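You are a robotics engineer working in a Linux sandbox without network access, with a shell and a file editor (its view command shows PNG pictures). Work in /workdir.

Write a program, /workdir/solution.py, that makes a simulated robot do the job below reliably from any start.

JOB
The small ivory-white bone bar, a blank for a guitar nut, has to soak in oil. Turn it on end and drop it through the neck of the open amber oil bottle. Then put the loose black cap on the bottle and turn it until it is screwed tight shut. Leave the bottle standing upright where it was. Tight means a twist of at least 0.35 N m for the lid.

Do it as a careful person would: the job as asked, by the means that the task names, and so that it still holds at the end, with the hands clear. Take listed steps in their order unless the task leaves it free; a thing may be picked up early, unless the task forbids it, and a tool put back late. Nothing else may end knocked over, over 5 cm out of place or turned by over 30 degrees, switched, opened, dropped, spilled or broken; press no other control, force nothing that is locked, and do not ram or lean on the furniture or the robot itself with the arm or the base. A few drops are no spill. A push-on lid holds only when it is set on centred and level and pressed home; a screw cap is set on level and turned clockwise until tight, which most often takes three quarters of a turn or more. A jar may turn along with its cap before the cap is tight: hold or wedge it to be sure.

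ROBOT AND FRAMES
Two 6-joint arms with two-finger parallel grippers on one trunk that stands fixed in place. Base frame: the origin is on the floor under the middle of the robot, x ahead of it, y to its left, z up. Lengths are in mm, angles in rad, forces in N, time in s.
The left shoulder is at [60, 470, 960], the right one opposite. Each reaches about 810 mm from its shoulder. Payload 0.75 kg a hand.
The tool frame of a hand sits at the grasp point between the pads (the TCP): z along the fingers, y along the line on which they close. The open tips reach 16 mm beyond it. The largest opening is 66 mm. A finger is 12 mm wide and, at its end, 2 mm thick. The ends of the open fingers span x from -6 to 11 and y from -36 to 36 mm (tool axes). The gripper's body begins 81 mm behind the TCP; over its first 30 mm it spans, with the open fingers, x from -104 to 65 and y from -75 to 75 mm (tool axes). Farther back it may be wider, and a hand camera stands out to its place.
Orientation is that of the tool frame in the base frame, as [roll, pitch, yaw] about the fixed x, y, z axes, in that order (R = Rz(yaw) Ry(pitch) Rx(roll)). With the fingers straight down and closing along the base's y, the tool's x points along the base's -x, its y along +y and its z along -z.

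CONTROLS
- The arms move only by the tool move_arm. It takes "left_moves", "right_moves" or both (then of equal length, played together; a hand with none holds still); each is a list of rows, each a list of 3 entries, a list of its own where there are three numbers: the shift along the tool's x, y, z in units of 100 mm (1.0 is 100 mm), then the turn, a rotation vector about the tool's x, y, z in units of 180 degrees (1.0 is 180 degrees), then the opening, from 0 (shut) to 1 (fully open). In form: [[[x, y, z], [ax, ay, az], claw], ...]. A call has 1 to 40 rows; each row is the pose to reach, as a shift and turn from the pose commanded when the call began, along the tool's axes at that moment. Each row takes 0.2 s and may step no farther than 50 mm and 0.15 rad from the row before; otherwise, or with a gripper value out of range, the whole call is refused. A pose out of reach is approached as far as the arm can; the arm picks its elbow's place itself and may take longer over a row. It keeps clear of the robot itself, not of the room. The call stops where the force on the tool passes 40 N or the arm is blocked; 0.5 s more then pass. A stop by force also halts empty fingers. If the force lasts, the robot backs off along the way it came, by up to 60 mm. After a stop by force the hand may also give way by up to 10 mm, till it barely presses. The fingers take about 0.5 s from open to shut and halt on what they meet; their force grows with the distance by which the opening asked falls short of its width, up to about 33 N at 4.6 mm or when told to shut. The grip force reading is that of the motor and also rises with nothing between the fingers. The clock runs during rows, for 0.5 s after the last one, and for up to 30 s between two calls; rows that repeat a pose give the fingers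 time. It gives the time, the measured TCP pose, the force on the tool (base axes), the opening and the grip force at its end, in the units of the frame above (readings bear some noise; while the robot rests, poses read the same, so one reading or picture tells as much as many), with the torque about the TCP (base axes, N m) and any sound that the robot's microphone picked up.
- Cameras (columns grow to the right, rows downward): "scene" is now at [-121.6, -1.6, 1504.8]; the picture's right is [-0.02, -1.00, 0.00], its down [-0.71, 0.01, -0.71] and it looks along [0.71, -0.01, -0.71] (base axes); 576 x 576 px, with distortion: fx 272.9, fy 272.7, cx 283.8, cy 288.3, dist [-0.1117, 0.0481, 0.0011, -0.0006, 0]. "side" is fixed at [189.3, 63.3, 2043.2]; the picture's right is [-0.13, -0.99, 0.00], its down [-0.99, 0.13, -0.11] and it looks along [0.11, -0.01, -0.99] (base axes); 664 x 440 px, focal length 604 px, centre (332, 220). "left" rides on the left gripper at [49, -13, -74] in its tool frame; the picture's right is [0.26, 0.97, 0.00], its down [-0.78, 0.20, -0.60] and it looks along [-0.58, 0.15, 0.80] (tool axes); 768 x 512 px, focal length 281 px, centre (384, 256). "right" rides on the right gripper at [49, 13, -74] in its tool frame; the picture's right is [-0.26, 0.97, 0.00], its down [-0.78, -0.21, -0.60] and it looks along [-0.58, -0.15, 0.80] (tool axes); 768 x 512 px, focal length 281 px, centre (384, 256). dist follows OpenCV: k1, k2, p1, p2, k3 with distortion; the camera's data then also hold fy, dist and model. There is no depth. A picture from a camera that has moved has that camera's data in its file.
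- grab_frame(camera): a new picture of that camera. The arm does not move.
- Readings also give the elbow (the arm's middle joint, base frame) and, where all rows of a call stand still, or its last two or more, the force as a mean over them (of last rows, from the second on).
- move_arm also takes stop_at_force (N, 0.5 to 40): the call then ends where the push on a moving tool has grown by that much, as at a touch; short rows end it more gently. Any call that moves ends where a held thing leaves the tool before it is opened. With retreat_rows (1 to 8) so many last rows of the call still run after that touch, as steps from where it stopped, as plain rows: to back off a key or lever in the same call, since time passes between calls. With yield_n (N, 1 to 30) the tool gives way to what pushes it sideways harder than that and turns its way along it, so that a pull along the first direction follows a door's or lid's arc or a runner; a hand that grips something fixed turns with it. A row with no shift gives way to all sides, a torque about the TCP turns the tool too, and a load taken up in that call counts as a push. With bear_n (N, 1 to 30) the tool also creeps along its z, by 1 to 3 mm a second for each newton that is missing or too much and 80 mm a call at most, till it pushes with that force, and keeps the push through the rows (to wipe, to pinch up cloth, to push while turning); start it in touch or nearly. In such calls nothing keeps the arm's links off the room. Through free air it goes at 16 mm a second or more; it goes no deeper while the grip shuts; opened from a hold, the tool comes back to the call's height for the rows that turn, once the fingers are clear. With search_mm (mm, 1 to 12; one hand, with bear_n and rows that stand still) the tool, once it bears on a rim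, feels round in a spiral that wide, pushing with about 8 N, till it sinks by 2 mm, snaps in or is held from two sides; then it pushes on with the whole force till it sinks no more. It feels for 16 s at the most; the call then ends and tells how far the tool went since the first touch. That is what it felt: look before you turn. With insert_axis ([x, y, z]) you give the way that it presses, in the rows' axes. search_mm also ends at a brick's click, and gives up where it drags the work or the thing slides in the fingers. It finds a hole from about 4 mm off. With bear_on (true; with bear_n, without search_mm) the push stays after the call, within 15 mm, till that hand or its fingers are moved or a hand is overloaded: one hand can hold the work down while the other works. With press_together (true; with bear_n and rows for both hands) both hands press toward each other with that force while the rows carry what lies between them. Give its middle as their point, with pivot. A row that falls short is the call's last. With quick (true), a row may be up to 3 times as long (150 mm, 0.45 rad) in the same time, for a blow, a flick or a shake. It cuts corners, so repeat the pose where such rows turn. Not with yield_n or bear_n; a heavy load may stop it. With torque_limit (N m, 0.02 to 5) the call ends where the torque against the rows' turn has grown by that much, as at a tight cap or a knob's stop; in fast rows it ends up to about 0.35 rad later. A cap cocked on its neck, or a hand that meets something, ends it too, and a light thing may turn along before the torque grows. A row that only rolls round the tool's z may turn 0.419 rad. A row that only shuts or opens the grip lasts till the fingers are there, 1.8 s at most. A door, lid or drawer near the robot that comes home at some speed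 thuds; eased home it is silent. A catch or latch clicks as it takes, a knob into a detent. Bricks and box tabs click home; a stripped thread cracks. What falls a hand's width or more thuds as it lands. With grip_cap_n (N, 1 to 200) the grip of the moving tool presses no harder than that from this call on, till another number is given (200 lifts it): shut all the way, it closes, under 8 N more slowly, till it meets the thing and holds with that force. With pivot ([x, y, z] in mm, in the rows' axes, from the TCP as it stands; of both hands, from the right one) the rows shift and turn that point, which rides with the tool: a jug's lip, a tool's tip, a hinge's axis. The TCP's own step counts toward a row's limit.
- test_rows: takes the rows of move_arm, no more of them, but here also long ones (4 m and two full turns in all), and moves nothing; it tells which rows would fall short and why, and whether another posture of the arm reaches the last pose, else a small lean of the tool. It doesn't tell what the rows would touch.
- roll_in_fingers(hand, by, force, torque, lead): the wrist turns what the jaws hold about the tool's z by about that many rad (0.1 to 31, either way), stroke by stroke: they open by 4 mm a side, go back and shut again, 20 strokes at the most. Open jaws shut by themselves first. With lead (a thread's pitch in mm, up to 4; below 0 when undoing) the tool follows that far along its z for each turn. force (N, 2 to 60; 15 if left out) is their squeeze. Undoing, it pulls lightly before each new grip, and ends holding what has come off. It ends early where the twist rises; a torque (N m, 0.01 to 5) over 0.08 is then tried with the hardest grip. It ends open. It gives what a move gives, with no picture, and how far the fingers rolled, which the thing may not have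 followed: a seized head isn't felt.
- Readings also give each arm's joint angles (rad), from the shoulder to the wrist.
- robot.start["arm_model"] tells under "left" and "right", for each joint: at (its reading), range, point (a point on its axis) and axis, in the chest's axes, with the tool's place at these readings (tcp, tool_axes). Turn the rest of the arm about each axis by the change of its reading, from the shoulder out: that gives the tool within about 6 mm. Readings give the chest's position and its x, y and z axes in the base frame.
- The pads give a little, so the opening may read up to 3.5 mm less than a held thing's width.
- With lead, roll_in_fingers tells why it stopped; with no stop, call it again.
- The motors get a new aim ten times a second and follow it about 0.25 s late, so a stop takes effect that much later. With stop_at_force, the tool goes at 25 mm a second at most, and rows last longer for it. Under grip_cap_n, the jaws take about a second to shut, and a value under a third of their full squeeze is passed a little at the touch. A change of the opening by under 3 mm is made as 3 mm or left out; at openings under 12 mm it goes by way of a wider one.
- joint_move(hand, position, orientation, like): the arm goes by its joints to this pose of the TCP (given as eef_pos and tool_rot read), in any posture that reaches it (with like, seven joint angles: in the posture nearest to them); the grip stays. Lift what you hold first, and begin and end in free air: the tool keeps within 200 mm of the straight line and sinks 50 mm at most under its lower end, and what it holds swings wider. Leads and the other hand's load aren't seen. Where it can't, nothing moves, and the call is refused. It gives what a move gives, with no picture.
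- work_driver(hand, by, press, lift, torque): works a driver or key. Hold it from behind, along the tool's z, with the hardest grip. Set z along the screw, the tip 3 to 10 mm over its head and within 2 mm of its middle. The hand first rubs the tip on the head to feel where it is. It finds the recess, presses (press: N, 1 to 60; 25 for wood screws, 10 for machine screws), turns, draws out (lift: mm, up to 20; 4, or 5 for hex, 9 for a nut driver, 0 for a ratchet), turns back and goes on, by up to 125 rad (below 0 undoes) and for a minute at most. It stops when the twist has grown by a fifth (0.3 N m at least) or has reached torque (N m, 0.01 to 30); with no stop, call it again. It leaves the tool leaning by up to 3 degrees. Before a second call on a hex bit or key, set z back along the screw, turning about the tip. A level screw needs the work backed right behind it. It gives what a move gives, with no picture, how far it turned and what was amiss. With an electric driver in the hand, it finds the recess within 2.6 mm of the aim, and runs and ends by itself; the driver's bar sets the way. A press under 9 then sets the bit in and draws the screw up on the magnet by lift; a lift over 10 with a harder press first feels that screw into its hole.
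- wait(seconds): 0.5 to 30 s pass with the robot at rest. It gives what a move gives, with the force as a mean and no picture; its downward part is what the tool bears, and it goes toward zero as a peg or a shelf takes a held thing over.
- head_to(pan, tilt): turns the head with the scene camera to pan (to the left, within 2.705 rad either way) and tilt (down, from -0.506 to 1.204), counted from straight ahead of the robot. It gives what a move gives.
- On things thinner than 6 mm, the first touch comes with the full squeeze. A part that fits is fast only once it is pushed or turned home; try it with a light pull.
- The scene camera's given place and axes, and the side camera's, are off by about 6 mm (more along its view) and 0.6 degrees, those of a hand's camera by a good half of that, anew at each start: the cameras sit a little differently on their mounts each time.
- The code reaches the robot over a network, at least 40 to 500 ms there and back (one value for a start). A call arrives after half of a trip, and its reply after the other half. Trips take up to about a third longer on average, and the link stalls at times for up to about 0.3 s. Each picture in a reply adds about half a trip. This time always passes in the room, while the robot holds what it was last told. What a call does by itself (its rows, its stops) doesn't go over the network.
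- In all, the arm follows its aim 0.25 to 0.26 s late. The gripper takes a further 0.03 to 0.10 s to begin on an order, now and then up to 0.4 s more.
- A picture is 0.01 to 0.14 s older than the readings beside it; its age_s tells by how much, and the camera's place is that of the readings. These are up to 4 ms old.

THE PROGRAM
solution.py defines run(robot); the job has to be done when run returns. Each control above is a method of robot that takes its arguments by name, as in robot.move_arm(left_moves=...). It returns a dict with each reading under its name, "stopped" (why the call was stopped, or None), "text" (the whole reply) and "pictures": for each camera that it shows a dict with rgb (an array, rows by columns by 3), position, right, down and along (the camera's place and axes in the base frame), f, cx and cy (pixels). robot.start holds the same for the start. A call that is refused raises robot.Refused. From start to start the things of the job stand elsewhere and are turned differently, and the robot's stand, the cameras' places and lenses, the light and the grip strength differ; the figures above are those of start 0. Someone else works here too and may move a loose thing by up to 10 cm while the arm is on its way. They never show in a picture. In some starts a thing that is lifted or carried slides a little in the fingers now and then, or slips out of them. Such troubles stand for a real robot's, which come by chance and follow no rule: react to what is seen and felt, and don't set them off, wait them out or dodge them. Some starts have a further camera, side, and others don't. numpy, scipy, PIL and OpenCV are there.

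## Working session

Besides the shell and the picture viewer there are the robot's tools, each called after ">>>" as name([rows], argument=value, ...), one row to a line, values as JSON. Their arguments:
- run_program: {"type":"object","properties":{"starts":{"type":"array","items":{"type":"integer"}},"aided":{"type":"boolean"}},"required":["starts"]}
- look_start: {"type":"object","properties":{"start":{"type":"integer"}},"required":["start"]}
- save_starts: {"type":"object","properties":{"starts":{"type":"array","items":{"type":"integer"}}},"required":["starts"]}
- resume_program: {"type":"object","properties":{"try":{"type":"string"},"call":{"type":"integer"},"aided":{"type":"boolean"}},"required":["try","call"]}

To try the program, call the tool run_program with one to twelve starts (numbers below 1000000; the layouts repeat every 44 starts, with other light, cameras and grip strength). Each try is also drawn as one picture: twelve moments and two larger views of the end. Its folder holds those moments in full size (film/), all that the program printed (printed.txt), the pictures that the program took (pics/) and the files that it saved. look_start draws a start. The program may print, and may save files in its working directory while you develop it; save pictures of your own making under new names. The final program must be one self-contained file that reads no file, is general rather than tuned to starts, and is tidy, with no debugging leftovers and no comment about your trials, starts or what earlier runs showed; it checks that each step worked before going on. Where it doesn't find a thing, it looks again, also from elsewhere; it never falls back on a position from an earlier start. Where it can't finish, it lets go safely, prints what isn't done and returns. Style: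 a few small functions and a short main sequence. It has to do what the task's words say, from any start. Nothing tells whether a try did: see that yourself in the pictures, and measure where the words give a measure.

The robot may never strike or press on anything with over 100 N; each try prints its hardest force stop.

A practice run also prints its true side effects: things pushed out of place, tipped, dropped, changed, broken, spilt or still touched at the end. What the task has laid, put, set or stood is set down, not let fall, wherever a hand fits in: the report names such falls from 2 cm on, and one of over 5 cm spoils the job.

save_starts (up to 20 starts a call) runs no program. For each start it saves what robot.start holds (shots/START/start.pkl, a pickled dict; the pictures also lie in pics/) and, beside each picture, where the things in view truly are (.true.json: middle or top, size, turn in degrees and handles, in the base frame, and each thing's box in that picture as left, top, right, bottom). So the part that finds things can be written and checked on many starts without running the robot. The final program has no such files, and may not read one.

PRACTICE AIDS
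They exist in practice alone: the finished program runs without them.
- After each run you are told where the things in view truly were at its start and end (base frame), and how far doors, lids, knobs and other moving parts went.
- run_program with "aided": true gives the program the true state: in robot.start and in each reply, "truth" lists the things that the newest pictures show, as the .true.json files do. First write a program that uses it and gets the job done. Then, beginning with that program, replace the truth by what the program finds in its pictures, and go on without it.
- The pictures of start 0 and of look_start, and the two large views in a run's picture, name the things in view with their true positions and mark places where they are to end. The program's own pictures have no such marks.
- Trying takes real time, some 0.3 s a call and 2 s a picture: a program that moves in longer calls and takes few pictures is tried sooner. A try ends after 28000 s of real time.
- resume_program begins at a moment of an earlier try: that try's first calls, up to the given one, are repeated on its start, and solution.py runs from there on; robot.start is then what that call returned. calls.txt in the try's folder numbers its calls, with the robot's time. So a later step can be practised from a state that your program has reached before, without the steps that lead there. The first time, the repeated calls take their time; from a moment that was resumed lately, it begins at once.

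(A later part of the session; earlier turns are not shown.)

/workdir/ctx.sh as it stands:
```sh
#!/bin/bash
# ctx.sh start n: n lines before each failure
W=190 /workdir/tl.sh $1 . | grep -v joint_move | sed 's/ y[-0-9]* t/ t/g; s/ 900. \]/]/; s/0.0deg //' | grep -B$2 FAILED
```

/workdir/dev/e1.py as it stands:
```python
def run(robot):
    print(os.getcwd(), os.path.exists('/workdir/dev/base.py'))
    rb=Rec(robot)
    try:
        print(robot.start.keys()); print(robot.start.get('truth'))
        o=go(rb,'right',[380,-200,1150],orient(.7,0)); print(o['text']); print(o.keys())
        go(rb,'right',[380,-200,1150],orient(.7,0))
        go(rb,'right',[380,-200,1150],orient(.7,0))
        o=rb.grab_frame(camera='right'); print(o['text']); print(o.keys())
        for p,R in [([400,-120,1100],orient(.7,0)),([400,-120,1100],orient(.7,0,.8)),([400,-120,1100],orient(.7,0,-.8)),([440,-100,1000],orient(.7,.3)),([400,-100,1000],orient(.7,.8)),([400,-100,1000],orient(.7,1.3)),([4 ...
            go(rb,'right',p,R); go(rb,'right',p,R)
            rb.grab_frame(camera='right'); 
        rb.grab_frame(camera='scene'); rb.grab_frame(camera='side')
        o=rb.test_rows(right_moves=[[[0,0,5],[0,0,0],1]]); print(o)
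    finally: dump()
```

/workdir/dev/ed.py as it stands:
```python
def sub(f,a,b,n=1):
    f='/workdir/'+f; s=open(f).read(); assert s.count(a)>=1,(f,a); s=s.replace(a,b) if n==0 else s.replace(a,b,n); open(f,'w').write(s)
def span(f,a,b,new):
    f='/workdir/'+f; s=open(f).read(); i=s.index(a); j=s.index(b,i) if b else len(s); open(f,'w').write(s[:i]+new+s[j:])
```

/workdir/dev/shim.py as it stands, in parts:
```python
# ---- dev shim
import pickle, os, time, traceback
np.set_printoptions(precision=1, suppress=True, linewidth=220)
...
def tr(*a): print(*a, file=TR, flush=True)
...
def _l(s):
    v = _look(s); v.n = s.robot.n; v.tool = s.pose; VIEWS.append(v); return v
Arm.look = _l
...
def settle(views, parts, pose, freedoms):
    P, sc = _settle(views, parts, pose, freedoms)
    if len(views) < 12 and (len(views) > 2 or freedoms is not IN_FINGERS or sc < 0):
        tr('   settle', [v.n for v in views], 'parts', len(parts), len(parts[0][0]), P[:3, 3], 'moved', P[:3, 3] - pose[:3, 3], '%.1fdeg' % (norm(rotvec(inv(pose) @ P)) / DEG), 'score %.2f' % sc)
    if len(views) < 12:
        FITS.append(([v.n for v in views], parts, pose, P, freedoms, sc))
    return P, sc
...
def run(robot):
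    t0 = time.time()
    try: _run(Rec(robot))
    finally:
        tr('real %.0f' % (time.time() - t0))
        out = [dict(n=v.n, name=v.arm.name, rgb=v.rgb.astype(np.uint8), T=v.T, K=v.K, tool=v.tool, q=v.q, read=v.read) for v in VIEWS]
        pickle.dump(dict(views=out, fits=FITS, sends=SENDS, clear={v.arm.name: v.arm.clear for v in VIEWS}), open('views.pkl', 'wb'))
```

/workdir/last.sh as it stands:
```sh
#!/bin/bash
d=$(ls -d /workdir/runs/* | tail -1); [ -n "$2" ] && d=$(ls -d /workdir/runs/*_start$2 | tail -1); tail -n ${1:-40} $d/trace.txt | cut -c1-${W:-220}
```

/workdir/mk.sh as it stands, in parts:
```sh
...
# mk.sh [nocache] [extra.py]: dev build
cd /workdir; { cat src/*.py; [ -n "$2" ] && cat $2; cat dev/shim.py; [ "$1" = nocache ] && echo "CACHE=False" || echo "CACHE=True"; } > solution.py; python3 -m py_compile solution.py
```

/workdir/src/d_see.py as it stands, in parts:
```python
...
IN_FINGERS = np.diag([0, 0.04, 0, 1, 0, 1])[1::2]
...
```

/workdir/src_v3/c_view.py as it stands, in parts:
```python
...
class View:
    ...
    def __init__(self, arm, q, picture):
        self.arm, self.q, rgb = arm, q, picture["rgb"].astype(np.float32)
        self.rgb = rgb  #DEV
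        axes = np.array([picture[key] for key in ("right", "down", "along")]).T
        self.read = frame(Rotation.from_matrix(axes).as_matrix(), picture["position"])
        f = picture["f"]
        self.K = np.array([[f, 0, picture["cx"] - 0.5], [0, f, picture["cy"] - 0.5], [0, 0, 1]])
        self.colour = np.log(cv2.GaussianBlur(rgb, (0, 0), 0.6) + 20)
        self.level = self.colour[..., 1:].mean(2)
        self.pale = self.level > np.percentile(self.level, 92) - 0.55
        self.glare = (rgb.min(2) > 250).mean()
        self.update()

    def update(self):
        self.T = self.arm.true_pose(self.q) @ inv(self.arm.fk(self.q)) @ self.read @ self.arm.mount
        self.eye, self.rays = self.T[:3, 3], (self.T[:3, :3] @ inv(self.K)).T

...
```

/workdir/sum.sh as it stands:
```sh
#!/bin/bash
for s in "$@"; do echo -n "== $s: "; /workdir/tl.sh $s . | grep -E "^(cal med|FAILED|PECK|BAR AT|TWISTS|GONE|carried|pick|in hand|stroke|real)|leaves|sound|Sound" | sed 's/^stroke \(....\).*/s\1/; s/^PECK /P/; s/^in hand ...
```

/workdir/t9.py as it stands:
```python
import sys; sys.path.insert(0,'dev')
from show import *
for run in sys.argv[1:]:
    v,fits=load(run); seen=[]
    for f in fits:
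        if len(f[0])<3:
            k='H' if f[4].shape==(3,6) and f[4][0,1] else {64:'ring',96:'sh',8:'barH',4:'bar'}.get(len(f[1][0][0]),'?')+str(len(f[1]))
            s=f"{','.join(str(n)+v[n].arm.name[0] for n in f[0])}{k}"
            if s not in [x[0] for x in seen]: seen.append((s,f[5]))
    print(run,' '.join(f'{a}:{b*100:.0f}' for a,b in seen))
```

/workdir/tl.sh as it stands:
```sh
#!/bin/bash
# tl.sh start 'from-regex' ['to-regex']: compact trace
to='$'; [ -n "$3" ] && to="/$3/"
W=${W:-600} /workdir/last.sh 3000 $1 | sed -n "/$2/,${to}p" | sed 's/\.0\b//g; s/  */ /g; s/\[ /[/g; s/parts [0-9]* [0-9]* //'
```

```bash
cd /workdir; cat > /tmp/e.py <<'E'
import sys; sys.path.insert(0,'/workdir/dev')
from ed import *
sub('src/c_view.py','self.rgb = rgb  #DEV','self.rgb = picture["rgb"]  #DEV')
sub('dev/shim.py',"v.tool = s.pose; VIEWS.append(v); return v","v.tool = s.pose; w = copy.copy(v); w.colour = w.level = w.pale = None; VIEWS.append(w); return v")
sub('dev/shim.py',"import pickle, os,","import copy, pickle, os,")
sub('dev/shim.py',"        out = [dict(","        for v in VIEWS: v.update()\n        out = [dict(")
sub('dev/shim.py',"if len(views) < 12 and (len(views) > 2 or freedoms is not IN_FINGERS or sc < 0):","if freedoms is not IN_FINGERS:")
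sub('dev/shim.py',"tr('   settle', [v.n for v in views],","tr('   settle', [v.n for v in views] if len(views) < 3 else 'all',")
E
python3 /tmp/e.py; ./mk.sh c
```

```text
(no output)
```

>>> run_program(starts=[18,28,3,6,8,9], aided=true)

```text
start 18: the program ran to its end; ended at 500 s after 251 calls; force stops 0; side effects: none; picture: runs/027_start18/film.png
truly, at the start (base frame, mm): bone nut blank middle [337.0, 78.0, 904.0], turned 179.0 degrees; fretboard oil bottle middle [542.0, -112.0, 964.0], turned 105.0 degrees; mahogany offcut middle [310.0, 438.0, 933.0], turned -135.0 degrees; loose ebony fretboard middle [481.0, 552.0, 912.0], turned -177.0 degrees; inner handscrew handle middle [495.0, 407.0, 927.0], turned to -0.0 degrees (shut 0.0, open 360.0); blue pencil middle [446.0, 357.0, 906.0], turned -162.0 degrees; spiral notepad middle [491.0, 465.0, 905.0], turned -156.0 degrees; green bench mat middle [467.0, 567.0, 901.0], turned -90.0 degrees; guitar neck middle [344.0, 736.0, 976.0], turned 18.0 degrees; wooden handscrew clamp middle [533.0, 364.0, 925.0], turned -153.0 degrees; small glue bottle middle [492.0, 593.0, 911.0], turned -178.0 degrees; blue masking tape roll middle [551.0, 322.0, 971.0], turned -90.0 degrees; fret spacing card middle [399.0, 248.0, 902.0], turned -152.0 degrees; lid middle [460.0, -170.0, 908.0], turned -90.0 degrees; handscrew jaw middle [569.0, 326.0, 925.0], turned to -0.0 degrees (shut -12.0, open 38.0); black eraser middle [583.0, 604.0, 914.0], turned -84.0 degrees
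truly, at the end (base frame, mm): bone nut blank middle [542.0, -102.0, 926.0], turned 116.0 degrees; fretboard oil bottle middle [546.0, -104.0, 964.0], turned 93.0 degrees; mahogany offcut middle [310.0, 438.0, 933.0], turned -135.0 degrees; loose ebony fretboard middle [481.0, 552.0, 912.0], turned -177.0 degrees; inner handscrew handle middle [495.0, 407.0, 927.0], turned to -0.0 degrees (shut 0.0, open 360.0); blue pencil middle [446.0, 357.0, 906.0], turned -162.0 degrees; spiral notepad middle [491.0, 465.0, 905.0], turned -156.0 degrees; green bench mat middle [467.0, 567.0, 901.0], turned -90.0 degrees; guitar neck middle [344.0, 736.0, 976.0], turned 18.0 degrees; wooden handscrew clamp middle [533.0, 364.0, 925.0], turned -153.0 degrees; small glue bottle middle [492.0, 593.0, 911.0], turned -178.0 degrees; blue masking tape roll middle [551.0, 322.0, 971.0], turned -90.0 degrees; fret spacing card middle [399.0, 248.0, 902.0], turned -152.0 degrees; handscrew jaw middle [569.0, 326.0, 925.0], turned to -0.0 degrees (shut -12.0, open 38.0); black eraser middle [583.0, 604.0, 914.0], turned -84.0 degrees; try square middle [586.0, 558.0, 911.0], turned -73.0 degrees
truly, parts that move: inner handscrew handle turns from 0 (shut) to 360 (open) degrees: -0 at the start, -0 to -0 on the way, -0 at the end; handscrew jaw turns from -12 (shut) to 38 (open) degrees: -0 at the start, -0 to -0 on the way, -0 at the end; blue bar clamp handle turns from 0 (shut) to 360 (open) degrees: -0 at the start, -0 to -0 on the way, -0 at the end; blue bar clamp pad slides from 0 (shut) to 25 (open) mm: -0 at the start, -0 to -0 on the way, -0 at the end; outer handscrew handle turns from 0 (shut) to 360 (open) degrees: -0 at the start, -0 to -0 on the way, -0 at the end; blue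 bar clamp jaw slides from 0 (shut) to 420 (open) mm: 0 at the start, 0 to 0 on the way, 0 at the end
Done.

start 28: the program ran to its end; ended at 789 s after 345 calls; force stops 0; side effects: none; picture: runs/027_start28/film.png
truly, at the start (base frame, mm): bone nut blank middle [413.0, -260.0, 904.0], turned 3.0 degrees; fretboard oil bottle middle [342.0, -188.0, 964.0], turned -99.0 degrees; outer handscrew handle middle [423.0, -495.0, 926.0], turned to -0.0 degrees (shut 0.0, open 360.0); blue masking tape roll middle [449.0, -572.0, 971.0], turned 90.0 degrees; handscrew jaw middle [431.0, -576.0, 925.0], turned to -0.0 degrees (shut -12.0, open 38.0)
truly, at the end (base frame, mm): bone nut blank middle [344.0, -199.0, 925.0], turned -55.0 degrees; fretboard oil bottle middle [339.0, -192.0, 964.0], turned -100.0 degrees; blue masking tape roll middle [449.0, -572.0, 971.0], turned 90.0 degrees; outer handscrew handle middle [423.0, -495.0, 926.0], turned to -0.0 degrees (shut 0.0, open 360.0); handscrew jaw middle [431.0, -576.0, 925.0], turned to -0.0 degrees (shut -12.0, open 38.0); lid middle [339.0, -192.0, 1024.0], turned -179.0 degrees; wooden handscrew clamp middle [467.0, -614.0, 925.0], turned 27.0 degrees; inner handscrew handle middle [505.0, -657.0, 927.0], turned to -0.0 degrees (shut 0.0, open 360.0); steel hook rule middle [375.0, -745.0, 907.0], turned -20.0 degrees; blue pencil middle [554.0, -607.0, 906.0], turned 18.0 degrees; fret spacing card middle [601.0, -498.0, 902.0], turned 28.0 degrees; spiral notepad middle [509.0, -715.0, 905.0], turned 24.0 degrees
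truly, parts that move: outer handscrew handle turns from 0 (shut) to 360 (open) degrees: -0 at the start, -0 to -0 on the way, -0 at the end; handscrew jaw turns from -12 (shut) to 38 (open) degrees: -0 at the start, -0 to -0 on the way, -0 at the end; inner handscrew handle turns from 0 (shut) to 360 (open) degrees: -0 at the start, -0 to -0 on the way, -0 at the end
Could not drop the bar into the bottle: the bar is no longer where it was.
Done.

start 3: the program ran to its end; ended at 630 s after 302 calls; force stops 0; side effects: none; picture: runs/027_start3/film.png
truly, at the start (base frame, mm): bone nut blank middle [419.0, 168.0, 904.0], turned -73.0 degrees; fretboard oil bottle middle [456.0, 73.0, 964.0], turned -23.0 degrees; mahogany offcut middle [310.0, 488.0, 933.0], turned -135.0 degrees; blue pencil middle [446.0, 407.0, 906.0], turned -162.0 degrees; inner handscrew handle middle [495.0, 457.0, 927.0], turned to -0.0 degrees (shut 0.0, open 360.0); spiral notepad middle [491.0, 515.0, 905.0], turned -156.0 degrees; fret spacing card middle [399.0, 298.0, 902.0], turned -152.0 degrees; loose ebony fretboard middle [481.0, 602.0, 912.0], turned -177.0 degrees; blue masking tape roll middle [551.0, 372.0, 971.0], turned -90.0 degrees; wooden handscrew clamp middle [533.0, 414.0, 925.0], turned -153.0 degrees; green bench mat middle [466.0, 617.0, 901.0], turned -90.0 degrees; small glue bottle middle [492.0, 644.0, 911.0], turned -178.0 degrees; handscrew jaw middle [569.0, 376.0, 925.0], turned to -0.0 degrees (shut -12.0, open 38.0); guitar neck middle [344.0, 786.0, 976.0], turned 18.0 degrees; outer handscrew handle middle [577.0, 295.0, 926.0], turned to -0.0 degrees (shut 0.0, open 360.0); black eraser middle [583.0, 654.0, 914.0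], turned -84.0 degrees
truly, at the end (base frame, mm): bone nut blank middle [455.0, 78.0, 926.0], turned 165.0 degrees; fretboard oil bottle middle [457.0, 79.0, 964.0], turned -31.0 degrees; mahogany offcut middle [310.0, 488.0, 933.0], turned -135.0 degrees; blue pencil middle [446.0, 407.0, 906.0], turned -162.0 degrees; inner handscrew handle middle [495.0, 457.0, 927.0], turned to -0.0 degrees (shut 0.0, open 360.0); spiral notepad middle [491.0, 515.0, 905.0], turned -156.0 degrees; fret spacing card middle [399.0, 298.0, 902.0], turned -152.0 degrees; loose ebony fretboard middle [481.0, 602.0, 912.0], turned -177.0 degrees; blue masking tape roll middle [551.0, 372.0, 971.0], turned -90.0 degrees; wooden handscrew clamp middle [533.0, 414.0, 925.0], turned -153.0 degrees; green bench mat middle [466.0, 617.0, 901.0], turned -90.0 degrees; small glue bottle middle [492.0, 644.0, 911.0], turned -178.0 degrees; handscrew jaw middle [569.0, 376.0, 925.0], turned to -0.0 degrees (shut -12.0, open 38.0); guitar neck middle [344.0, 786.0, 976.0], turned 18.0 degrees; outer handscrew handle middle [577.0, 295.0, 926.0], turned to -0.0 degrees (shut 0.0, open 360.0); black eraser middle [583.0, 654.0, 914.0], turned -84.0 degrees
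truly, parts that move: inner handscrew handle turns from 0 (shut) to 360 (open) degrees: -0 at the start, -0 to -0 on the way, -0 at the end; handscrew jaw turns from -12 (shut) to 38 (open) degrees: -0 at the start, -0 to -0 on the way, -0 at the end; outer handscrew handle turns from 0 (shut) to 360 (open) degrees: -0 at the start, -0 to -0 on the way, -0 at the end; blue bar clamp pad slides from 0 (shut) to 25 (open) mm: -0 at the start, -0 to -0 on the way, -0 at the end; blue bar clamp jaw slides from 0 (shut) to 420 (open) mm: 0 at the start, 0 to 0 on the way, 0 at the end; blue bar clamp handle turns from 0 (shut) to 360 (open) degrees: -0 at the start, -0 to -0 on the way, -0 at the end; grey bar clamp pad slides from 0 (shut) to 25 (open) mm: 0 at the start, 0 to 0 on the way, 0 at the end
Done.

start 6: the program ran to its end; ended at 692 s after 372 calls; force stops 0; side effects: none; picture: runs/027_start6/film.png
truly, at the start (base frame, mm): bone nut blank middle [375.0, 2.0, 904.0], turned 179.0 degrees; fretboard oil bottle middle [308.0, 41.0, 964.0], turned -64.0 degrees; mahogany offcut middle [310.0, 438.0, 933.0], turned -135.0 degrees; loose ebony fretboard middle [481.0, 552.0, 912.0], turned -177.0 degrees; inner handscrew handle middle [495.0, 407.0, 927.0], turned to -0.0 degrees (shut 0.0, open 360.0); blue pencil middle [446.0, 357.0, 906.0], turned -162.0 degrees; spiral notepad middle [491.0, 465.0, 905.0], turned -156.0 degrees; green bench mat middle [466.0, 567.0, 901.0], turned -90.0 degrees; guitar neck middle [344.0, 736.0, 976.0], turned 18.0 degrees; wooden handscrew clamp middle [533.0, 364.0, 925.0], turned -153.0 degrees; small glue bottle middle [492.0, 594.0, 911.0], turned -178.0 degrees; blue masking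 tape roll middle [551.0, 322.0, 971.0], turned -90.0 degrees; fret spacing card middle [399.0, 248.0, 902.0], turned -152.0 degrees; handscrew jaw middle [569.0, 326.0, 925.0], turned to -0.0 degrees (shut -12.0, open 38.0); black eraser middle [583.0, 604.0, 914.0], turned -84.0 degrees; try square middle [586.0, 558.0, 911.0], turned -73.0 degrees
truly, at the end (base frame, mm): bone nut blank middle [311.0, 33.0, 921.0], turned -44.0 degrees; fretboard oil bottle middle [311.0, 34.0, 964.0], turned -78.0 degrees; mahogany offcut middle [310.0, 438.0, 933.0], turned -135.0 degrees; loose ebony fretboard middle [481.0, 552.0, 912.0], turned -177.0 degrees; inner handscrew handle middle [495.0, 407.0, 927.0], turned to -0.0 degrees (shut 0.0, open 360.0); blue pencil middle [446.0, 357.0, 906.0], turned -162.0 degrees; spiral notepad middle [491.0, 465.0, 905.0], turned -156.0 degrees; green bench mat middle [466.0, 567.0, 901.0], turned -90.0 degrees; guitar neck middle [344.0, 736.0, 976.0], turned 18.0 degrees; wooden handscrew clamp middle [533.0, 364.0, 925.0], turned -153.0 degrees; small glue bottle middle [492.0, 594.0, 911.0], turned -178.0 degrees; blue masking tape roll middle [551.0, 322.0, 971.0], turned -90.0 degrees; fret spacing card middle [399.0, 248.0, 902.0], turned -152.0 degrees; handscrew jaw middle [569.0, 326.0, 925.0], turned to -0.0 degrees (shut -12.0, open 38.0); black eraser middle [583.0, 604.0, 914.0], turned -84.0 degrees; try square middle [586.0, 558.0, 911.0], turned -73.0 degrees
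truly, parts that move: inner handscrew handle turns from 0 (shut) to 360 (open) degrees: -0 at the start, -0 to -0 on the way, -0 at the end; handscrew jaw turns from -12 (shut) to 38 (open) degrees: -0 at the start, -0 to -0 on the way, -0 at the end; outer handscrew handle turns from 0 (shut) to 360 (open) degrees: -0 at the start, -0 to -0 on the way, -0 at the end; blue bar clamp pad slides from 0 (shut) to 25 (open) mm: -0 at the start, -0 to -0 on the way, -0 at the end; blue bar clamp jaw slides from 0 (shut) to 420 (open) mm: 0 at the start, 0 to 0 on the way, 0 at the end; blue bar clamp handle turns from 0 (shut) to 360 (open) degrees: -0 at the start, -0 to -0 on the way, -0 at the end; grey bar clamp pad slides from 0 (shut) to 25 (open) mm: 0 at the start, 0 to 0 on the way, 0 at the end; grey bar clamp jaw slides from 0 (shut) to 420 (open) mm: 0 at the start, 0 to 0 on the way, 0 at the end
Could not drop the bar into the bottle: the bar is no longer where it was.
Done.

start 8: the program ran to its end; ended at 1034 s after 538 calls; force stops 0; side effects: oil bottle was pushed out of place; picture: runs/027_start8/film.png
truly, at the start (base frame, mm): bone nut blank middle [301.0, -27.0, 904.0], turned -36.0 degrees; fretboard oil bottle middle [413.0, 139.0, 964.0], turned 170.0 degrees; mahogany offcut middle [310.0, 488.0, 933.0], turned -135.0 degrees; blue pencil middle [446.0, 407.0, 906.0], turned -162.0 degrees; inner handscrew handle middle [495.0, 457.0, 927.0], turned to -0.0 degrees (shut 0.0, open 360.0); spiral notepad middle [491.0, 515.0, 905.0], turned -156.0 degrees; loose ebony fretboard middle [481.0, 602.0, 912.0], turned -177.0 degrees; fret spacing card middle [399.0, 298.0, 902.0], turned -152.0 degrees; blue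 masking tape roll middle [551.0, 372.0, 971.0], turned -90.0 degrees; wooden handscrew clamp middle [533.0, 414.0, 925.0], turned -153.0 degrees; green bench mat middle [466.0, 617.0, 901.0], turned -90.0 degrees; small glue bottle middle [492.0, 644.0, 911.0], turned -178.0 degrees; handscrew jaw middle [569.0, 376.0, 925.0], turned to -0.0 degrees (shut -12.0, open 38.0); guitar neck middle [344.0, 786.0, 976.0], turned 18.0 degrees; outer handscrew handle middle [577.0, 295.0, 926.0], turned to -0.0 degrees (shut 0.0, open 360.0); black eraser middle [583.0, 654.0, 914.0], turned -84.0 degrees
truly, at the end (base frame, mm): bone nut blank middle [298.0, -159.0, 925.0], turned 103.0 degrees; fretboard oil bottle middle [297.0, -149.0, 964.0], turned 147.0 degrees; mahogany offcut middle [310.0, 488.0, 933.0], turned -135.0 degrees; blue pencil middle [446.0, 407.0, 906.0], turned -162.0 degrees; inner handscrew handle middle [495.0, 457.0, 927.0], turned to -0.0 degrees (shut 0.0, open 360.0); spiral notepad middle [491.0, 515.0, 905.0], turned -156.0 degrees; loose ebony fretboard middle [481.0, 602.0, 912.0], turned -177.0 degrees; fret spacing card middle [399.0, 298.0, 902.0], turned -152.0 degrees; blue masking tape roll middle [551.0, 372.0, 971.0], turned -90.0 degrees; wooden handscrew clamp middle [533.0, 414.0, 925.0], turned -153.0 degrees; green bench mat middle [466.0, 617.0, 901.0], turned -90.0 degrees; lid middle [297.0, -149.0, 1026.0], turned -113.0 degrees; small glue bottle middle [492.0, 644.0, 911.0], turned -178.0 degrees; handscrew jaw middle [569.0, 376.0, 925.0], turned to -0.0 degrees (shut -12.0, open 38.0); outer handscrew handle middle [577.0, 295.0, 926.0], turned to -0.0 degrees (shut 0.0, open 360.0); black eraser middle [583.0, 654.0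, 914.0], turned -84.0 degrees
truly, parts that move: inner handscrew handle turns from 0 (shut) to 360 (open) degrees: -0 at the start, -0 to -0 on the way, -0 at the end; handscrew jaw turns from -12 (shut) to 38 (open) degrees: -0 at the start, -0 to -0 on the way, -0 at the end; outer handscrew handle turns from 0 (shut) to 360 (open) degrees: -0 at the start, -0 to -0 on the way, -0 at the end; blue bar clamp pad slides from 0 (shut) to 25 (open) mm: -0 at the start, -0 to -0 on the way, -0 at the end; blue bar clamp jaw slides from 0 (shut) to 420 (open) mm: 0 at the start, 0 to 0 on the way, 0 at the end; blue bar clamp handle turns from 0 (shut) to 360 (open) degrees: -0 at the start, -0 to -0 on the way, -0 at the end
Could not put the cap on: the cap is not seen on the bottle.
Could not put the cap on: the bottle was not found.
Could not put the cap on: the bottle was not found.
Could not put the cap on: the bottle was not found.
Could not put the cap on: the bottle was not found.
Could not stand the bottle back: the bottle was not found.
Could not stand the bottle back: the bottle was not found.
Could not stand the bottle back: the bottle was not found.
Could not stand the bottle back: the bottle was not found.
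Could not stand the bottle back: the bottle was not found.
Not done: put the cap on, screw the cap tight, stand the bottle back.

start 9: the program ran to its end; ended at 711 s after 356 calls; force stops 0; side effects: none; picture: runs/027_start9/film.png
truly, at the start (base frame, mm): bone nut blank middle [458.0, 213.0, 904.0], turned 128.0 degrees; fretboard oil bottle middle [297.0, -45.0, 964.0], turned 78.0 degrees; mahogany offcut middle [310.0, 538.0, 933.0], turned -135.0 degrees; blue pencil middle [446.0, 457.0, 906.0], turned -162.0 degrees; fret spacing card middle [399.0, 348.0, 902.0], turned -152.0 degrees; inner handscrew handle middle [495.0, 507.0, 927.0], turned to -0.0 degrees (shut 0.0, open 360.0); blue masking tape roll middle [551.0, 422.0, 971.0], turned -90.0 degrees; wooden handscrew clamp middle [533.0, 464.0, 925.0], turned -153.0 degrees; spiral notepad middle [491.0, 565.0, 905.0], turned -156.0 degrees; loose ebony fretboard middle [481.0, 652.0, 912.0], turned -177.0 degrees; handscrew jaw middle [569.0, 426.0, 925.0], turned to -0.0 degrees (shut -12.0, open 38.0); green bench mat middle [466.0, 667.0, 901.0], turned -90.0 degrees; outer handscrew handle middle [577.0, 345.0, 926.0], turned to -0.0 degrees (shut 0.0, open 360.0); small glue bottle middle [492.0, 694.0, 911.0], turned -178.0 degrees; guitar neck middle [344.0, 836.0, 976.0], turned 18.0 degrees; black eraser middle [583.0, 704.0, 914.0], turned -84.0 degrees
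truly, at the end (base frame, mm): bone nut blank middle [293.0, -45.0, 926.0], turned 81.0 degrees; fretboard oil bottle middle [296.0, -48.0, 964.0], turned 80.0 degrees; mahogany offcut middle [310.0, 538.0, 933.0], turned -135.0 degrees; blue pencil middle [446.0, 457.0, 906.0], turned -162.0 degrees; fret spacing card middle [399.0, 348.0, 902.0], turned -152.0 degrees; inner handscrew handle middle [495.0, 507.0, 927.0], turned to -0.0 degrees (shut 0.0, open 360.0); blue masking tape roll middle [551.0, 422.0, 971.0], turned -90.0 degrees; wooden handscrew clamp middle [533.0, 464.0, 925.0], turned -153.0 degrees; spiral notepad middle [491.0, 565.0, 905.0], turned -156.0 degrees; loose ebony fretboard middle [481.0, 652.0, 912.0], turned -177.0 degrees; handscrew jaw middle [569.0, 426.0, 925.0], turned to -0.0 degrees (shut -12.0, open 38.0); green bench mat middle [466.0, 667.0, 901.0], turned -90.0 degrees; outer handscrew handle middle [577.0, 345.0, 926.0], turned to -0.0 degrees (shut 0.0, open 360.0); small glue bottle middle [492.0, 694.0, 911.0], turned -178.0 degrees; guitar neck middle [344.0, 836.0, 976.0], turned 18.0 degrees; black eraser middle [583.0, 704.0, 914.0], turned -84.0 degrees
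truly, parts that move: inner handscrew handle turns from 0 (shut) to 360 (open) degrees: -0 at the start, -0 to -0 on the way, -0 at the end; handscrew jaw turns from -12 (shut) to 38 (open) degrees: -0 at the start, -0 to -0 on the way, -0 at the end; outer handscrew handle turns from 0 (shut) to 360 (open) degrees: -0 at the start, -0 to -0 on the way, -0 at the end; blue bar clamp pad slides from 0 (shut) to 25 (open) mm: -0 at the start, -0 to -0 on the way, -0 at the end; blue bar clamp jaw slides from 0 (shut) to 420 (open) mm: 0 at the start, 0 to 0 on the way, 0 at the end; blue bar clamp handle turns from 0 (shut) to 360 (open) degrees: -0 at the start, -0 to -0 on the way, -0 at the end; grey bar clamp handle turns from 0 (shut) to 360 (open) degrees: 0 at the start, 0 to 0 on the way, 0 at the end; grey bar clamp jaw slides from 0 (shut) to 420 (open) mm: 0 at the start, 0 to 0 on the way, 0 at the end
Could not drop the bar into the bottle: the bar is not in the fingers.
Done.
```

```bash
cd /workdir; ./sum.sh 18 28 3 6 8 9; ./ctx.sh 8 12 | head -40
```

```text
== 18: carried [-1.5 -1.4 0.5] 46.2|pick bar left pitch 34|H[-5.4 -2.1] 5d 0.69|P[1. -3. -1.]|P[2. -1. -2.]|P[1. -2. -1.]|H[0.9 -1.1] -3d 0.68|P[-0. -0. -10.]|P[0. -1. -15.]|H[-0.5 1.4] 1d 0.71|BAR AT [1. -0. -13.2]|GONE -0.31|carried [-0.6 2. 4.2] 46.8|pick cap right pitch 48|H[-2.3 2. ] 2d 0.61|P[0. -0. -12.]|P[0. -0. -12.]|s1.79|s1.78|s1.20|TWISTS [0, 0.46, 0.54, 0.6] [-0.14, -0.2, -0.48]|carried [-2.1 4.2 7.8] 45.8|real 778|
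== 28: carried [-0.9 -2.8 3.5] 45.8|pick bar right pitch 18|FAILED the bar is no longer where it was|carried [0.1 -2.4 6.1] 45.9|pick bar right pitch 34|H[1.4 0.4] -1d 0.77|P[1. 1. -10.]|P[1. 0. -15.]|H[-0.6 -0.5] 1d 0.62|BAR AT [1.7 0.5 -15.2]|GONE -0.25|carried [1.1 0.3 5.4] 45.8|pick cap right pitch 40|H[-0. -0.5] 1d 0.63|P[3. 1. 0.]|P[3. 3. 0.]|P[3. 2. 0.]|H[0.4 0.3] -1d 0.69|P[0. 0. -9.]|P[2. 1. -10.]|s1.80|s1.78|s0.88|TWISTS [0, 0.53, 0.59] [0.29, 0.17, -0.26]|carried [-1.8 -0.3 4.9] 45.8|real 2056|
== 3: cal med 0.35|carried [-0.2 -0.4 1.3] 45.1|pick bar left pitch 34|H[-0.6 1.8] -0d 0.80|P[1. -1. -10.]|P[0. -1. -14.]|H[-0.4 -0.4] 2d 0.75|BAR AT [0.8 -1. -14.1]|GONE -0.17|pick cap right pitch 48|H[-1.2 0.2] 1d 0.69|P[-0. -0. -7.]|P[0. 0. -10.]|s1.78|s1.78|s1.78|s1.20|TWISTS [0, 0.49, 0.6] [-0.25, -0.02, -0.5]|carried [-1.2 1.3 4.8] 45.8|real 883|
== 6: cal med 0.43|carried [1.2 0.5 4.9] 47|pick bar left pitch 42|FAILED the bar is no longer where it was|carried [-0.8 0.7 3.5] 46.5|pick bar left pitch 10|H[-2.9 1.9] 3d 0.78|P[-1. 0. -10.]|P[-0. 0. -15.]|H[0.6 -1. ] -2d 0.65|BAR AT [-0.9 0.3 -15.7]|GONE -0.22|pick cap right pitch 16|H[0.2 -0.2] 0d 0.68|P[-1. -0. -8.]|P[1. 1. -10.]|s1.78|s1.78|s0.93|TWISTS [0, 0.34, 0.31, 0.35, 0.44, 0.48, 0.45, 0.55] [-0.14, 0.07, -0.42]|carried [0.3 -1.8 3. ] 47.2|real 999|
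== 8: cal med 0.30|carried [-1.5 -0.1 2. ] 45.8|pick bar right pitch 34|H[0.8 -2.5] -3d 0.80|P[-1. 1. -12.]|P[0. 1. -17.]|H[-0.9 0.8] 4d 0.67|BAR AT [1. 0.7 -16.1]|GONE -0.41|pick cap right pitch 16|H[-0.1 -1.1] 0d 0.76|P[2. 2. -1.]|P[2. 3. -1.]|P[1. 2. -7.]|P[1. 1. -10.]|FAILED the cap is not seen on the bottle|FAILED the bottle was not found|FAILED the bottle was not found|FAILED the bottle was not found|FAILED the bottle was not found|FAILED the bottle was not found|FAILED the bottle was not found|FAILED the bottle was not found|FAILED the bottle was not found|FAILED the bottle was not found|real 1356|
== 9: cal med 0.32|carried [-0.8 0.5 5.7] 45.7|pick bar left pitch 10|FAILED the bar is not in the fingers|pick bar left pitch 10|H[-0.3 -0.4] 1d 0.75|P[1. 0. -9.]|P[1. 1. -14.]|H[-0.5 -2.2] 1d 0.64|BAR AT [1.4 0.5 -16.4]|GONE -0.19|pick cap right pitch 32|H[0.4 -0.8] 1d 0.86|P[1. 3. -0.]|P[2. 3. -0.]|P[1. 0. -7.]|P[2. 1. -10.]|s1.79|s1.78|s1.78|s0.96|TWISTS [0, 0.54, 0.59] [0.02, 0.21, -0.54]|carried [-0.7 -2.4 2.4] 45.7|real 1060|
PECK [2. 3. -1.]
#196(3) 418s r glide [296.6 -166.8 1051.5] err [0.1 0.1 1.5] 0.3deg wd444 F[2. 5. 0.]
#197(1) 421s r glide [296.6 -166.8 1037.5] err [0.6 1.5 3.1] 0.6deg wd435 F[0. 2. 7.]
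PECK [1. 2. -7.]
#198(1) 423s r glide [296.6 -166.8 1032.5] err [1.1 1.5 4.5] 0.5deg wd432 F[3. 6. 13.]
PECK [1. 1. -10.]
#200(1) 427s r grip 45 -> 45.5 0.0N
#201(1) 429s r glide [297.7 -165.1 1077. ] err [0.6 -0.2 -0.5] 0.4deg wd460 F[1. -0. -9.]
#204(3) 436s r travel [302. -470. 1162.] q[0. -0.3 1.6 0. 1.9 0. ] err [2.1 0.8 2.6]
 truth #207 blank [298, -159, 925] t90 bottle [297, -149, 964] t0 lid [297, -149, 1026] t0
 truth #209 blank [298, -159, 925] t90 bottle [297, -149, 964] t0 lid [297, -149, 1026] t0
 settle [207, 209] [299.7 -155.5] moved [-0.3 9.5 0. ] score 0.32
FAILED the cap is not seen on the bottle
--
#249(1) 512s r travel [488. -21. 1139.] q[0.8 0.3 1.3 0. 0.4 2.8] err [-1.3 -1. -1.2]
 truth #251 blank [298, -159, 925] t90 bottle [297, -149, 964] t0 lid [297, -149, 1026] t0
#253(2) 520s r travel [301. -470. 1160.] q[0. -0.3 1.6 0. 1.9 0. ] err [0.7 0.4 0.9]
 settle all [300.4 -157.] moved [0.4 8. 0. ] score 0.11
 settle all [298.5 -148.3] moved [-1.1 -1.9 0. ] score 0.48
 settle all [707.6 276.4] moved [0.8 -8.4 0. ] score 0.09
 settle all [668.4 -245.2] moved [7.2 8.4 0. ] score 0.15
 settle all [250.5 -276.8] moved [2.1 2.4 0. ] score 0.05
 settle all [703.8 156.1] moved [10.6 11.3 0. ] score 0.27
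 settle all [606.3 269.7] moved [5.9 3.2 0. ] score 0.34
 settle all [703.7 -104.3] moved [10.5 -7.5 0. ] score 0.26
 settle all [652.7 303.9] moved [3.5 7.9 0. ] score 0.30
FAILED the bottle was not found
--
 truth #289 blank [298, -159, 925] t90 bottle [297, -149, 964] t0 lid [297, -149, 1026] t0
#291(2) 587s r travel [574. -121. 1139.] q[0.6 0.3 1.3 -0. 0.4 2.8] err [1.1 -1.7 -2. ]
 truth #293 blank [298, -159, 925] t90 bottle [297, -149, 964] t0 lid [297, -149, 1026] t0
#295(2) 595s r travel [302. -468. 1157.] q[0. -0.3 1.6 0. 1.9 0. ] err [1.4 2.2 -2. ]
 settle all [298.4 -148.2] moved [0.4 -2.7 0. ] score 0.45
 settle all [724.4 251.3] moved [-5.6 8.9 0. ] score 0.10
 settle all [727. 266. 900.] moved [-2.2 -0.4 0. ] score 0.07
 settle all [246.2 -262.6] moved [-6.2 2.1 0. ] score 0.04
 settle all [705.4 154.5] moved [10.6 8.9 0. ] score 0.26
 settle all [706.8 -101.9] moved [12. -5.1 0. ] score 0.28
 settle all [648.6 384.9] moved [-3. 0.9 0. ] score 0.34
 settle all [303.9 -133.2] moved [-2.9 -2.8 0. ] score 0.29
```

```bash
cd /workdir; W=170 ./tl.sh 8 'pick cap' 'FAILED' | grep -v joint_move | sed 's/ y[-0-9]* t/ t/g' | head -50; python3 dev/show.py 027_start8 4 280 $(python3 t9.py 027_start8 | tr ' ' '\n' | grep H: | tail -1 | sed 's/[rl]H.*//; s/[rl],/:45 /'):45 207 207:45
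```

```text
pick cap right pitch 16
#159(4) 353s l travel [304. 475. 1155.] q[0. -0.3 1.6 0. 1.9 0. ] err [0.8 0. -2.3]
#164(4) 365s r travel [460. -118. 957.] q[0.7 0.4 1.3 0. 1.1 -0. ] err [-0.9 1.4 -2.8]
 truth #166 blank [298, -166, 926] t90 bottle [299, -166, 964] t0 lid [460, -120, 908] t0
 settle [166] [461.4 -119.2 900. ] moved [0. -0.2 0. ] 0.0deg score 0.94
#168(2) 369s r glide [461. -119.6 930. ] err [-0.6 -0.2 -2.5] 0.5deg wd504 F[2. 0. -5.]
#171(3) 373s r glide [461. -119.6 920. ] err [-0.4 -1.1 -1.4] 0.4deg wd501 F[18. 13. 2.]
#172(1) 378s r grip 0 -> 26.8 4.9N
#173(1) 380s r grip 0 -> 26 31.0N
#174(1) 381s r glide [461. -119.6 960. ] err [-2.4 -1.2 -8.1] 1.3deg wd515 F[-1. -1. -8.]
#177(3) 388s r travel [296. -168. 1071.] q[1. -0.1 1.6 -0.2 1.4 0.8] err [-0.7 -1.4 -0.6]
#181(4) 400s l travel [257. -52. 1098.] q[1.2 0.1 1.7 0.1 0.4 -2.7] err [0.2 -0.6 0. ]
#182(1) 401s r glide [296.5 -166.1 1064.4] err [-0.6 -0.3 -0.7] 0.6deg wd453 F[2. 3. 8.]
 truth #184 blank [298, -166, 926] t90 bottle [299, -166, 964] t0 lid [298, -167, 1053] t0
 truth #186 blank [298, -166, 926] t90 bottle [299, -166, 964] t0 lid [298, -167, 1052] t0
 settle [184, 186] [300. -165. 900.] moved [0. 0.2 0. ] 0.0deg score 0.93
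in hand [-0.1 -1.1] 0d 0.76
#189(3) 408s r glide [296.5 -166. 1051.5] err [-0.2 0.9 -2.3] 0.2deg wd444 F[2. 3. -5.]
#190(1) 410s r glide [296.5 -166. 1037.5] err [1.9 1.5 9.1] 2.1deg wd435 F[3. 7. 23.]
PECK [2. 2. -1.]
#192(2) 413s r glide [296. -165.6 1051.5] err [0.6 -0.1 0.1] 0.3deg wd444 F[-7. -12. -9.]
#193(1) 415s r glide [296. -165.6 1037.5] err [1.9 3.2 9.3] 1.4deg wd435 F[3. 7. 20.]
PECK [2. 3. -1.]
#196(3) 418s r glide [296.6 -166.8 1051.5] err [0.1 0.1 1.5] 0.3deg wd444 F[2. 5. 0.]
#197(1) 421s r glide [296.6 -166.8 1037.5] err [0.6 1.5 3.1] 0.6deg wd435 F[0. 2. 7.]
PECK [1. 2. -7.]
#198(1) 423s r glide [296.6 -166.8 1032.5] err [1.1 1.5 4.5] 0.5deg wd432 F[3. 6. 13.]
PECK [1. 1. -10.]
#200(1) 427s r grip 45 -> 45.5 0.0N
#201(1) 429s r glide [297.7 -165.1 1077. ] err [0.6 -0.2 -0.5] 0.4deg wd460 F[1. -0. -9.]
#204(3) 436s r travel [302. -470. 1162.] q[0. -0.3 1.6 0. 1.9 0. ] err [2.1 0.8 2.6]
 truth #207 blank [298, -159, 925] t90 bottle [297, -149, 964] t0 lid [297, -149, 1026] t0
 truth #209 blank [298, -159, 925] t90 bottle [297, -149, 964] t0 lid [297, -149, 1026] t0
 settle [207, 209] [299.7 -155.5 900. ] moved [-0.3 9.5 0. ] 0.0deg score 0.32
FAILED the cap is not seen on the bottle
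```

View /workdir/pics/m.png

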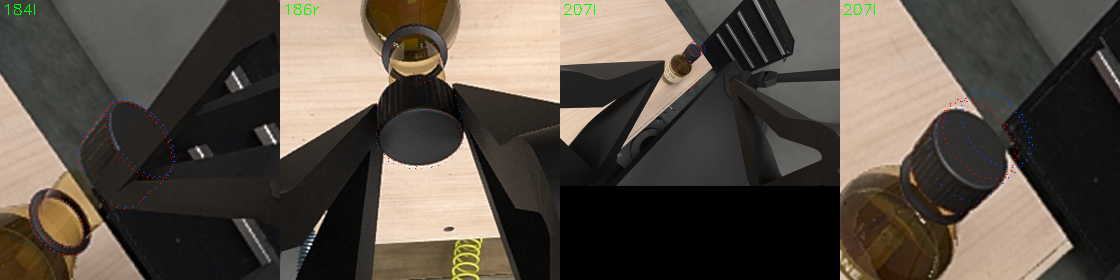

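```bash
cd /workdir; sed -n 186,202p runs/027_start8/calls.txt | cut -c1-150; cat > solution.py <<'E'
def run(robot):
    def show(tag):
        o = robot.grab_frame(camera="left"); t = o['truth']; t = t['things'] if isinstance(t, dict) else t
        print(tag, *['%s %s y%s t%s' % (x['name'].split()[-1], x['centre'], x.get('yaw'), x.get('tilt')) for x in t if x['name'] in ('lid', 'bone nut blank', 'fretboard oil bottle')])
    show('resumed')
    robot.wait(seconds=1); show('waited')
    for w in (27, 30, 33, 39, 45):
        robot.move_arm(right_moves=[[[0,0,0],[0,0,0],w/66]]*3); show(w)
    robot.wait(seconds=2); show('end')
E
```

```text
186 404.6 s grab_frame
187 406.4 s move_arm
188 407.4 s move_arm
189 408.4 s move_arm
190 410.5 s move_arm
191 411.8 s move_arm
192 412.7 s move_arm
193 415.2 s move_arm
194 416.4 s move_arm
195 417.4 s move_arm
196 418.4 s move_arm
197 420.8 s move_arm
198 422.6 s move_arm
199 423.6 s move_arm
200 427.3 s move_arm
201 429.0 s move_arm
202 430.2 s move_arm
```

>>> resume_program(try="027_start8", call=198, aided=true)

```text
start 8: the program ran to its end; ended at 439 s after 15 calls; force stops 0; side effects: oil bottle was pushed out of place; picture: runs/028_start8/film.png
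truly, at the start (base frame, mm): bone nut blank middle [301.0, -27.0, 904.0], turned -36.0 degrees; fretboard oil bottle middle [413.0, 139.0, 964.0], turned 170.0 degrees; mahogany offcut middle [310.0, 488.0, 933.0], turned -135.0 degrees; blue pencil middle [446.0, 407.0, 906.0], turned -162.0 degrees; inner handscrew handle middle [495.0, 457.0, 927.0], turned to -0.0 degrees (shut 0.0, open 360.0); spiral notepad middle [491.0, 515.0, 905.0], turned -156.0 degrees; loose ebony fretboard middle [481.0, 602.0, 912.0], turned -177.0 degrees; fret spacing card middle [399.0, 298.0, 902.0], turned -152.0 degrees; blue masking tape roll middle [551.0, 372.0, 971.0], turned -90.0 degrees; wooden handscrew clamp middle [533.0, 414.0, 925.0], turned -153.0 degrees; green bench mat middle [466.0, 617.0, 901.0], turned -90.0 degrees; small glue bottle middle [492.0, 644.0, 911.0], turned -178.0 degrees; handscrew jaw middle [569.0, 376.0, 925.0], turned to -0.0 degrees (shut -12.0, open 38.0); guitar neck middle [344.0, 786.0, 976.0], turned 18.0 degrees; outer handscrew handle middle [577.0, 295.0, 926.0], turned to -0.0 degrees (shut 0.0, open 360.0); black eraser middle [583.0, 654.0, 914.0], turned -84.0 degrees
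truly, at the end (base frame, mm): bone nut blank middle [297.0, -152.0, 925.0], turned -77.0 degrees; fretboard oil bottle middle [300.0, -160.0, 964.0], turned 146.0 degrees; lid middle [300.0, -160.0, 1026.0], turned -114.0 degrees; blue bar clamp handle middle [241.0, -92.0, 747.0], turned to -0.0 degrees (shut 0.0, open 360.0); blue bar clamp jaw middle [240.0, -35.0, 734.0], slid to 0.0 (shut 0.0, open 420.0); blue bar clamp pad middle [241.0, 4.0, 747.0], slid to -0.0 (shut 0.0, open 25.0); fret spacing card middle [399.0, 298.0, 902.0], turned -152.0 degrees; blue bar clamp middle [240.0, 90.0, 734.0], turned -90.0 degrees
truly, parts that move: inner handscrew handle turns from 0 (shut) to 360 (open) degrees: -0 at the start, -0 to -0 on the way, -0 at the end; handscrew jaw turns from -12 (shut) to 38 (open) degrees: -0 at the start, -0 to -0 on the way, -0 at the end; outer handscrew handle turns from 0 (shut) to 360 (open) degrees: -0 at the start, -0 to -0 on the way, -0 at the end; blue bar clamp pad slides from 0 (shut) to 25 (open) mm: -0 at the start, -0 to -0 on the way, -0 at the end; blue bar clamp jaw slides from 0 (shut) to 420 (open) mm: 0 at the start, 0 to 0 on the way, 0 at the end; blue bar clamp handle turns from 0 (shut) to 360 (open) degrees: -0 at the start, -0 to -0 on the way, -0 at the end
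resumed blank [300.0, -166.0, 926.0] y18.0 t91 bottle [300.0, -165.0, 964.0] y144.0 t1 lid [300.0, -165.0, 1027.0] y-116.0 t1
waited blank [300.0, -166.0, 926.0] y21.0 t91 bottle [300.0, -165.0, 964.0] y144.0 t1 lid [300.0, -165.0, 1027.0] y-116.0 t1
27 blank [297.0, -153.0, 926.0] y-77.0 t90 bottle [301.0, -163.0, 965.0] y146.0 t2 lid [301.0, -165.0, 1027.0] y-114.0 t2
30 blank [297.0, -153.0, 926.0] y-77.0 t90 bottle [300.0, -162.0, 964.0] y146.0 t2 lid [301.0, -164.0, 1027.0] y-114.0 t2
33 blank [297.0, -152.0, 926.0] y-77.0 t90 bottle [300.0, -161.0, 964.0] y146.0 t1 lid [300.0, -162.0, 1027.0] y-114.0 t1
39 blank [297.0, -152.0, 925.0] y-77.0 t90 bottle [300.0, -160.0, 964.0] y146.0 t0 lid [300.0, -160.0, 1026.0] y-114.0 t0
45 blank [297.0, -152.0, 925.0] y-77.0 t90 bottle [300.0, -160.0, 964.0] y146.0 t0 lid [300.0, -160.0, 1026.0] y-114.0 t0
end blank [297.0, -152.0, 925.0] y-77.0 t90 bottle [300.0, -160.0, 964.0] y146.0 t0 lid [300.0, -160.0, 1026.0] y-114.0 t0
```

```bash
cd /workdir; for r in runs/02[4-7]_*; do echo -n "${r:5} "; sed -n '/pick cap/,$p' $r/trace.txt | grep -B6 -A14 'grip 45' | grep -E 'PECK|settle|grip 45' | sed 's/  */ /g; s/parts.*moved//' | tr '\n' '|' | cut -c1-200; echo; done; python3 - <<'E'
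import json,glob,cv2,numpy as np
fs=sorted(glob.glob('/workdir/runs/028_start8/pics/*_left.png')); print(fs)
ims=[cv2.resize(cv2.imread(f)[90:260,390:540],None,fx=1,fy=1) for f in fs]
cv2.imwrite('/workdir/pics/m.png',np.hstack(ims[-8:]))
E
```

```text
024_start1 PECK [-0.2 -0.8 -7.7]|PECK [ 1.4 0.1 -8.9]|#245(1) 464s r grip 45 -> 45.1 0.0N| settle [256]  [ 5.9 -0. 0. ] 0.0deg score 0.96| settle [262]  [ 0.5 -0.2 0. ] 0.0deg score 0.55|

024_start12 PECK [ 0.2 -0.3 -7.7]|PECK [ 1.8 0.7 -9. ]|#163(1) 365s r grip 45 -> 45.4 0.1N| settle [176]  [-0.4 -1.9 0. ] 0.0deg score 0.62| settle [182]  [-0.4 1.1 0. ] 0.0deg score 0.40|

024_start2 PECK [-0.3 -0.3 -8.7]|PECK [ 1.4 0.5 -9.1]|#115(1) 221s r grip 45 -> 45.6 0.1N| settle [127]  [4.2 0.2 0. ] 0.0deg score 0.44| settle [134]  [ 1.7 -1.7 0. ] 0.0deg score 0.47|

025_start1 
026_start18 
026_start23 PECK [-1. 0. -8.]|PECK [ 1. 2. -9.]|#180(1) 362s r grip 45 -> 44.5 0.0N| settle [187]  [1.7 3. 0. ] 0.0deg score 0.94| settle [194]  [-0.2 -0.7 0. ] 0.0deg score 0.39|

026_start28 
026_start29 PECK [-0. 1. -7.]|PECK [ 2. 2. -7.]|#179(1) 323s r grip 45 -> 44.9 0.1N| settle [187]  [0.1 0.4 0. ] 0.0deg score 0.67| settle [193]  [-0.1 -1.1 0. ] 0.0deg score 0.47|

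026_start4 PECK [ 2. -2. -2.]|PECK [-0. -1. -6.]|PECK [ 1. -1. -11.]|#248(1) 459s l grip 45 -> 45.4 0.0N| settle [257]  [-0.6 -0.3 0. ] 0.0deg score 0.94| settle [264]  [0.6 3.6 0. ] 0.0deg score 0.42|

027_start18 PECK [ 0. -0. -12.]|PECK [ 0. -0. -12.]|#144(1) 270s r grip 45 -> 44.7 0.0N| settle [151, 153]  [1.6 5. 0. ] 0.0deg score 0.97| settle [162]  [ 0.6 -1.4 0. ] 0.0deg score 0.85| settle [168]  [1.3 0.3 

027_start28 PECK [ 0. 0. -9.]|PECK [ 2. 1. -10.]|#238(1) 546s r grip 45 -> 45.1 0.0N| settle [245, 247]  [1.9 0.2 0. ] 0.0deg score 0.95| settle [251]  [0.1 0. 0. ] 0.0deg score 0.94| settle [257]  [-1.1 -1. 0. ]

027_start3 PECK [-0. -0. -7.]|PECK [ 0. 0. -10.]|#186(1) 374s r grip 45 -> 45.6 0.1N| settle [196, 198]  [2.2 2.2 0. ] 0.0deg score 0.97| settle [206]  [0. 2.2 0. ] 0.0deg score 0.96|

027_start6 PECK [-1. -0. -8.]|PECK [ 1. 1. -10.]|#267(1) 484s r grip 45 -> 45.1 0.1N| settle [273, 275]  [1.6 0.7 0. ] 0.0deg score 0.97| settle [279]  [0.1 0.2 0. ] 0.0deg score 0.96| settle [285]  [0. 1.4 0. ]

027_start8 PECK [ 2. 3. -1.]|PECK [ 1. 2. -7.]|PECK [ 1. 1. -10.]|#200(1) 427s r grip 45 -> 45.5 0.0N| settle [207, 209]  [-0.3 9.5 0. ] 0.0deg score 0.32|

027_start9 PECK [ 2. 3. -0.]|PECK [ 1. 0. -7.]|PECK [ 2. 1. -10.]|#243(1) 463s r grip 45 -> 45.5 0.0N| settle [250, 252]  [ 3.1 -1.2 0. ] 0.0deg score 0.61| settle [256]  [0. 0. 0.] 0.0deg score 0.69| settle [26

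['/workdir/runs/028_start8/pics/235_left.png', '/workdir/runs/028_start8/pics/237_left.png', '/workdir/runs/028_start8/pics/239_left.png', '/workdir/runs/028_start8/pics/242_left.png', '/workdir/runs/028_start8/pics/244_left.png', '/workdir/runs/028_start8/pics/246_left.png', '/workdir/runs/028_start8/pics/248_left.png', '/workdir/runs/028_start8/pics/250_left.png']sed: can't read runs/025_start1/trace.txt: No such file or directory
```

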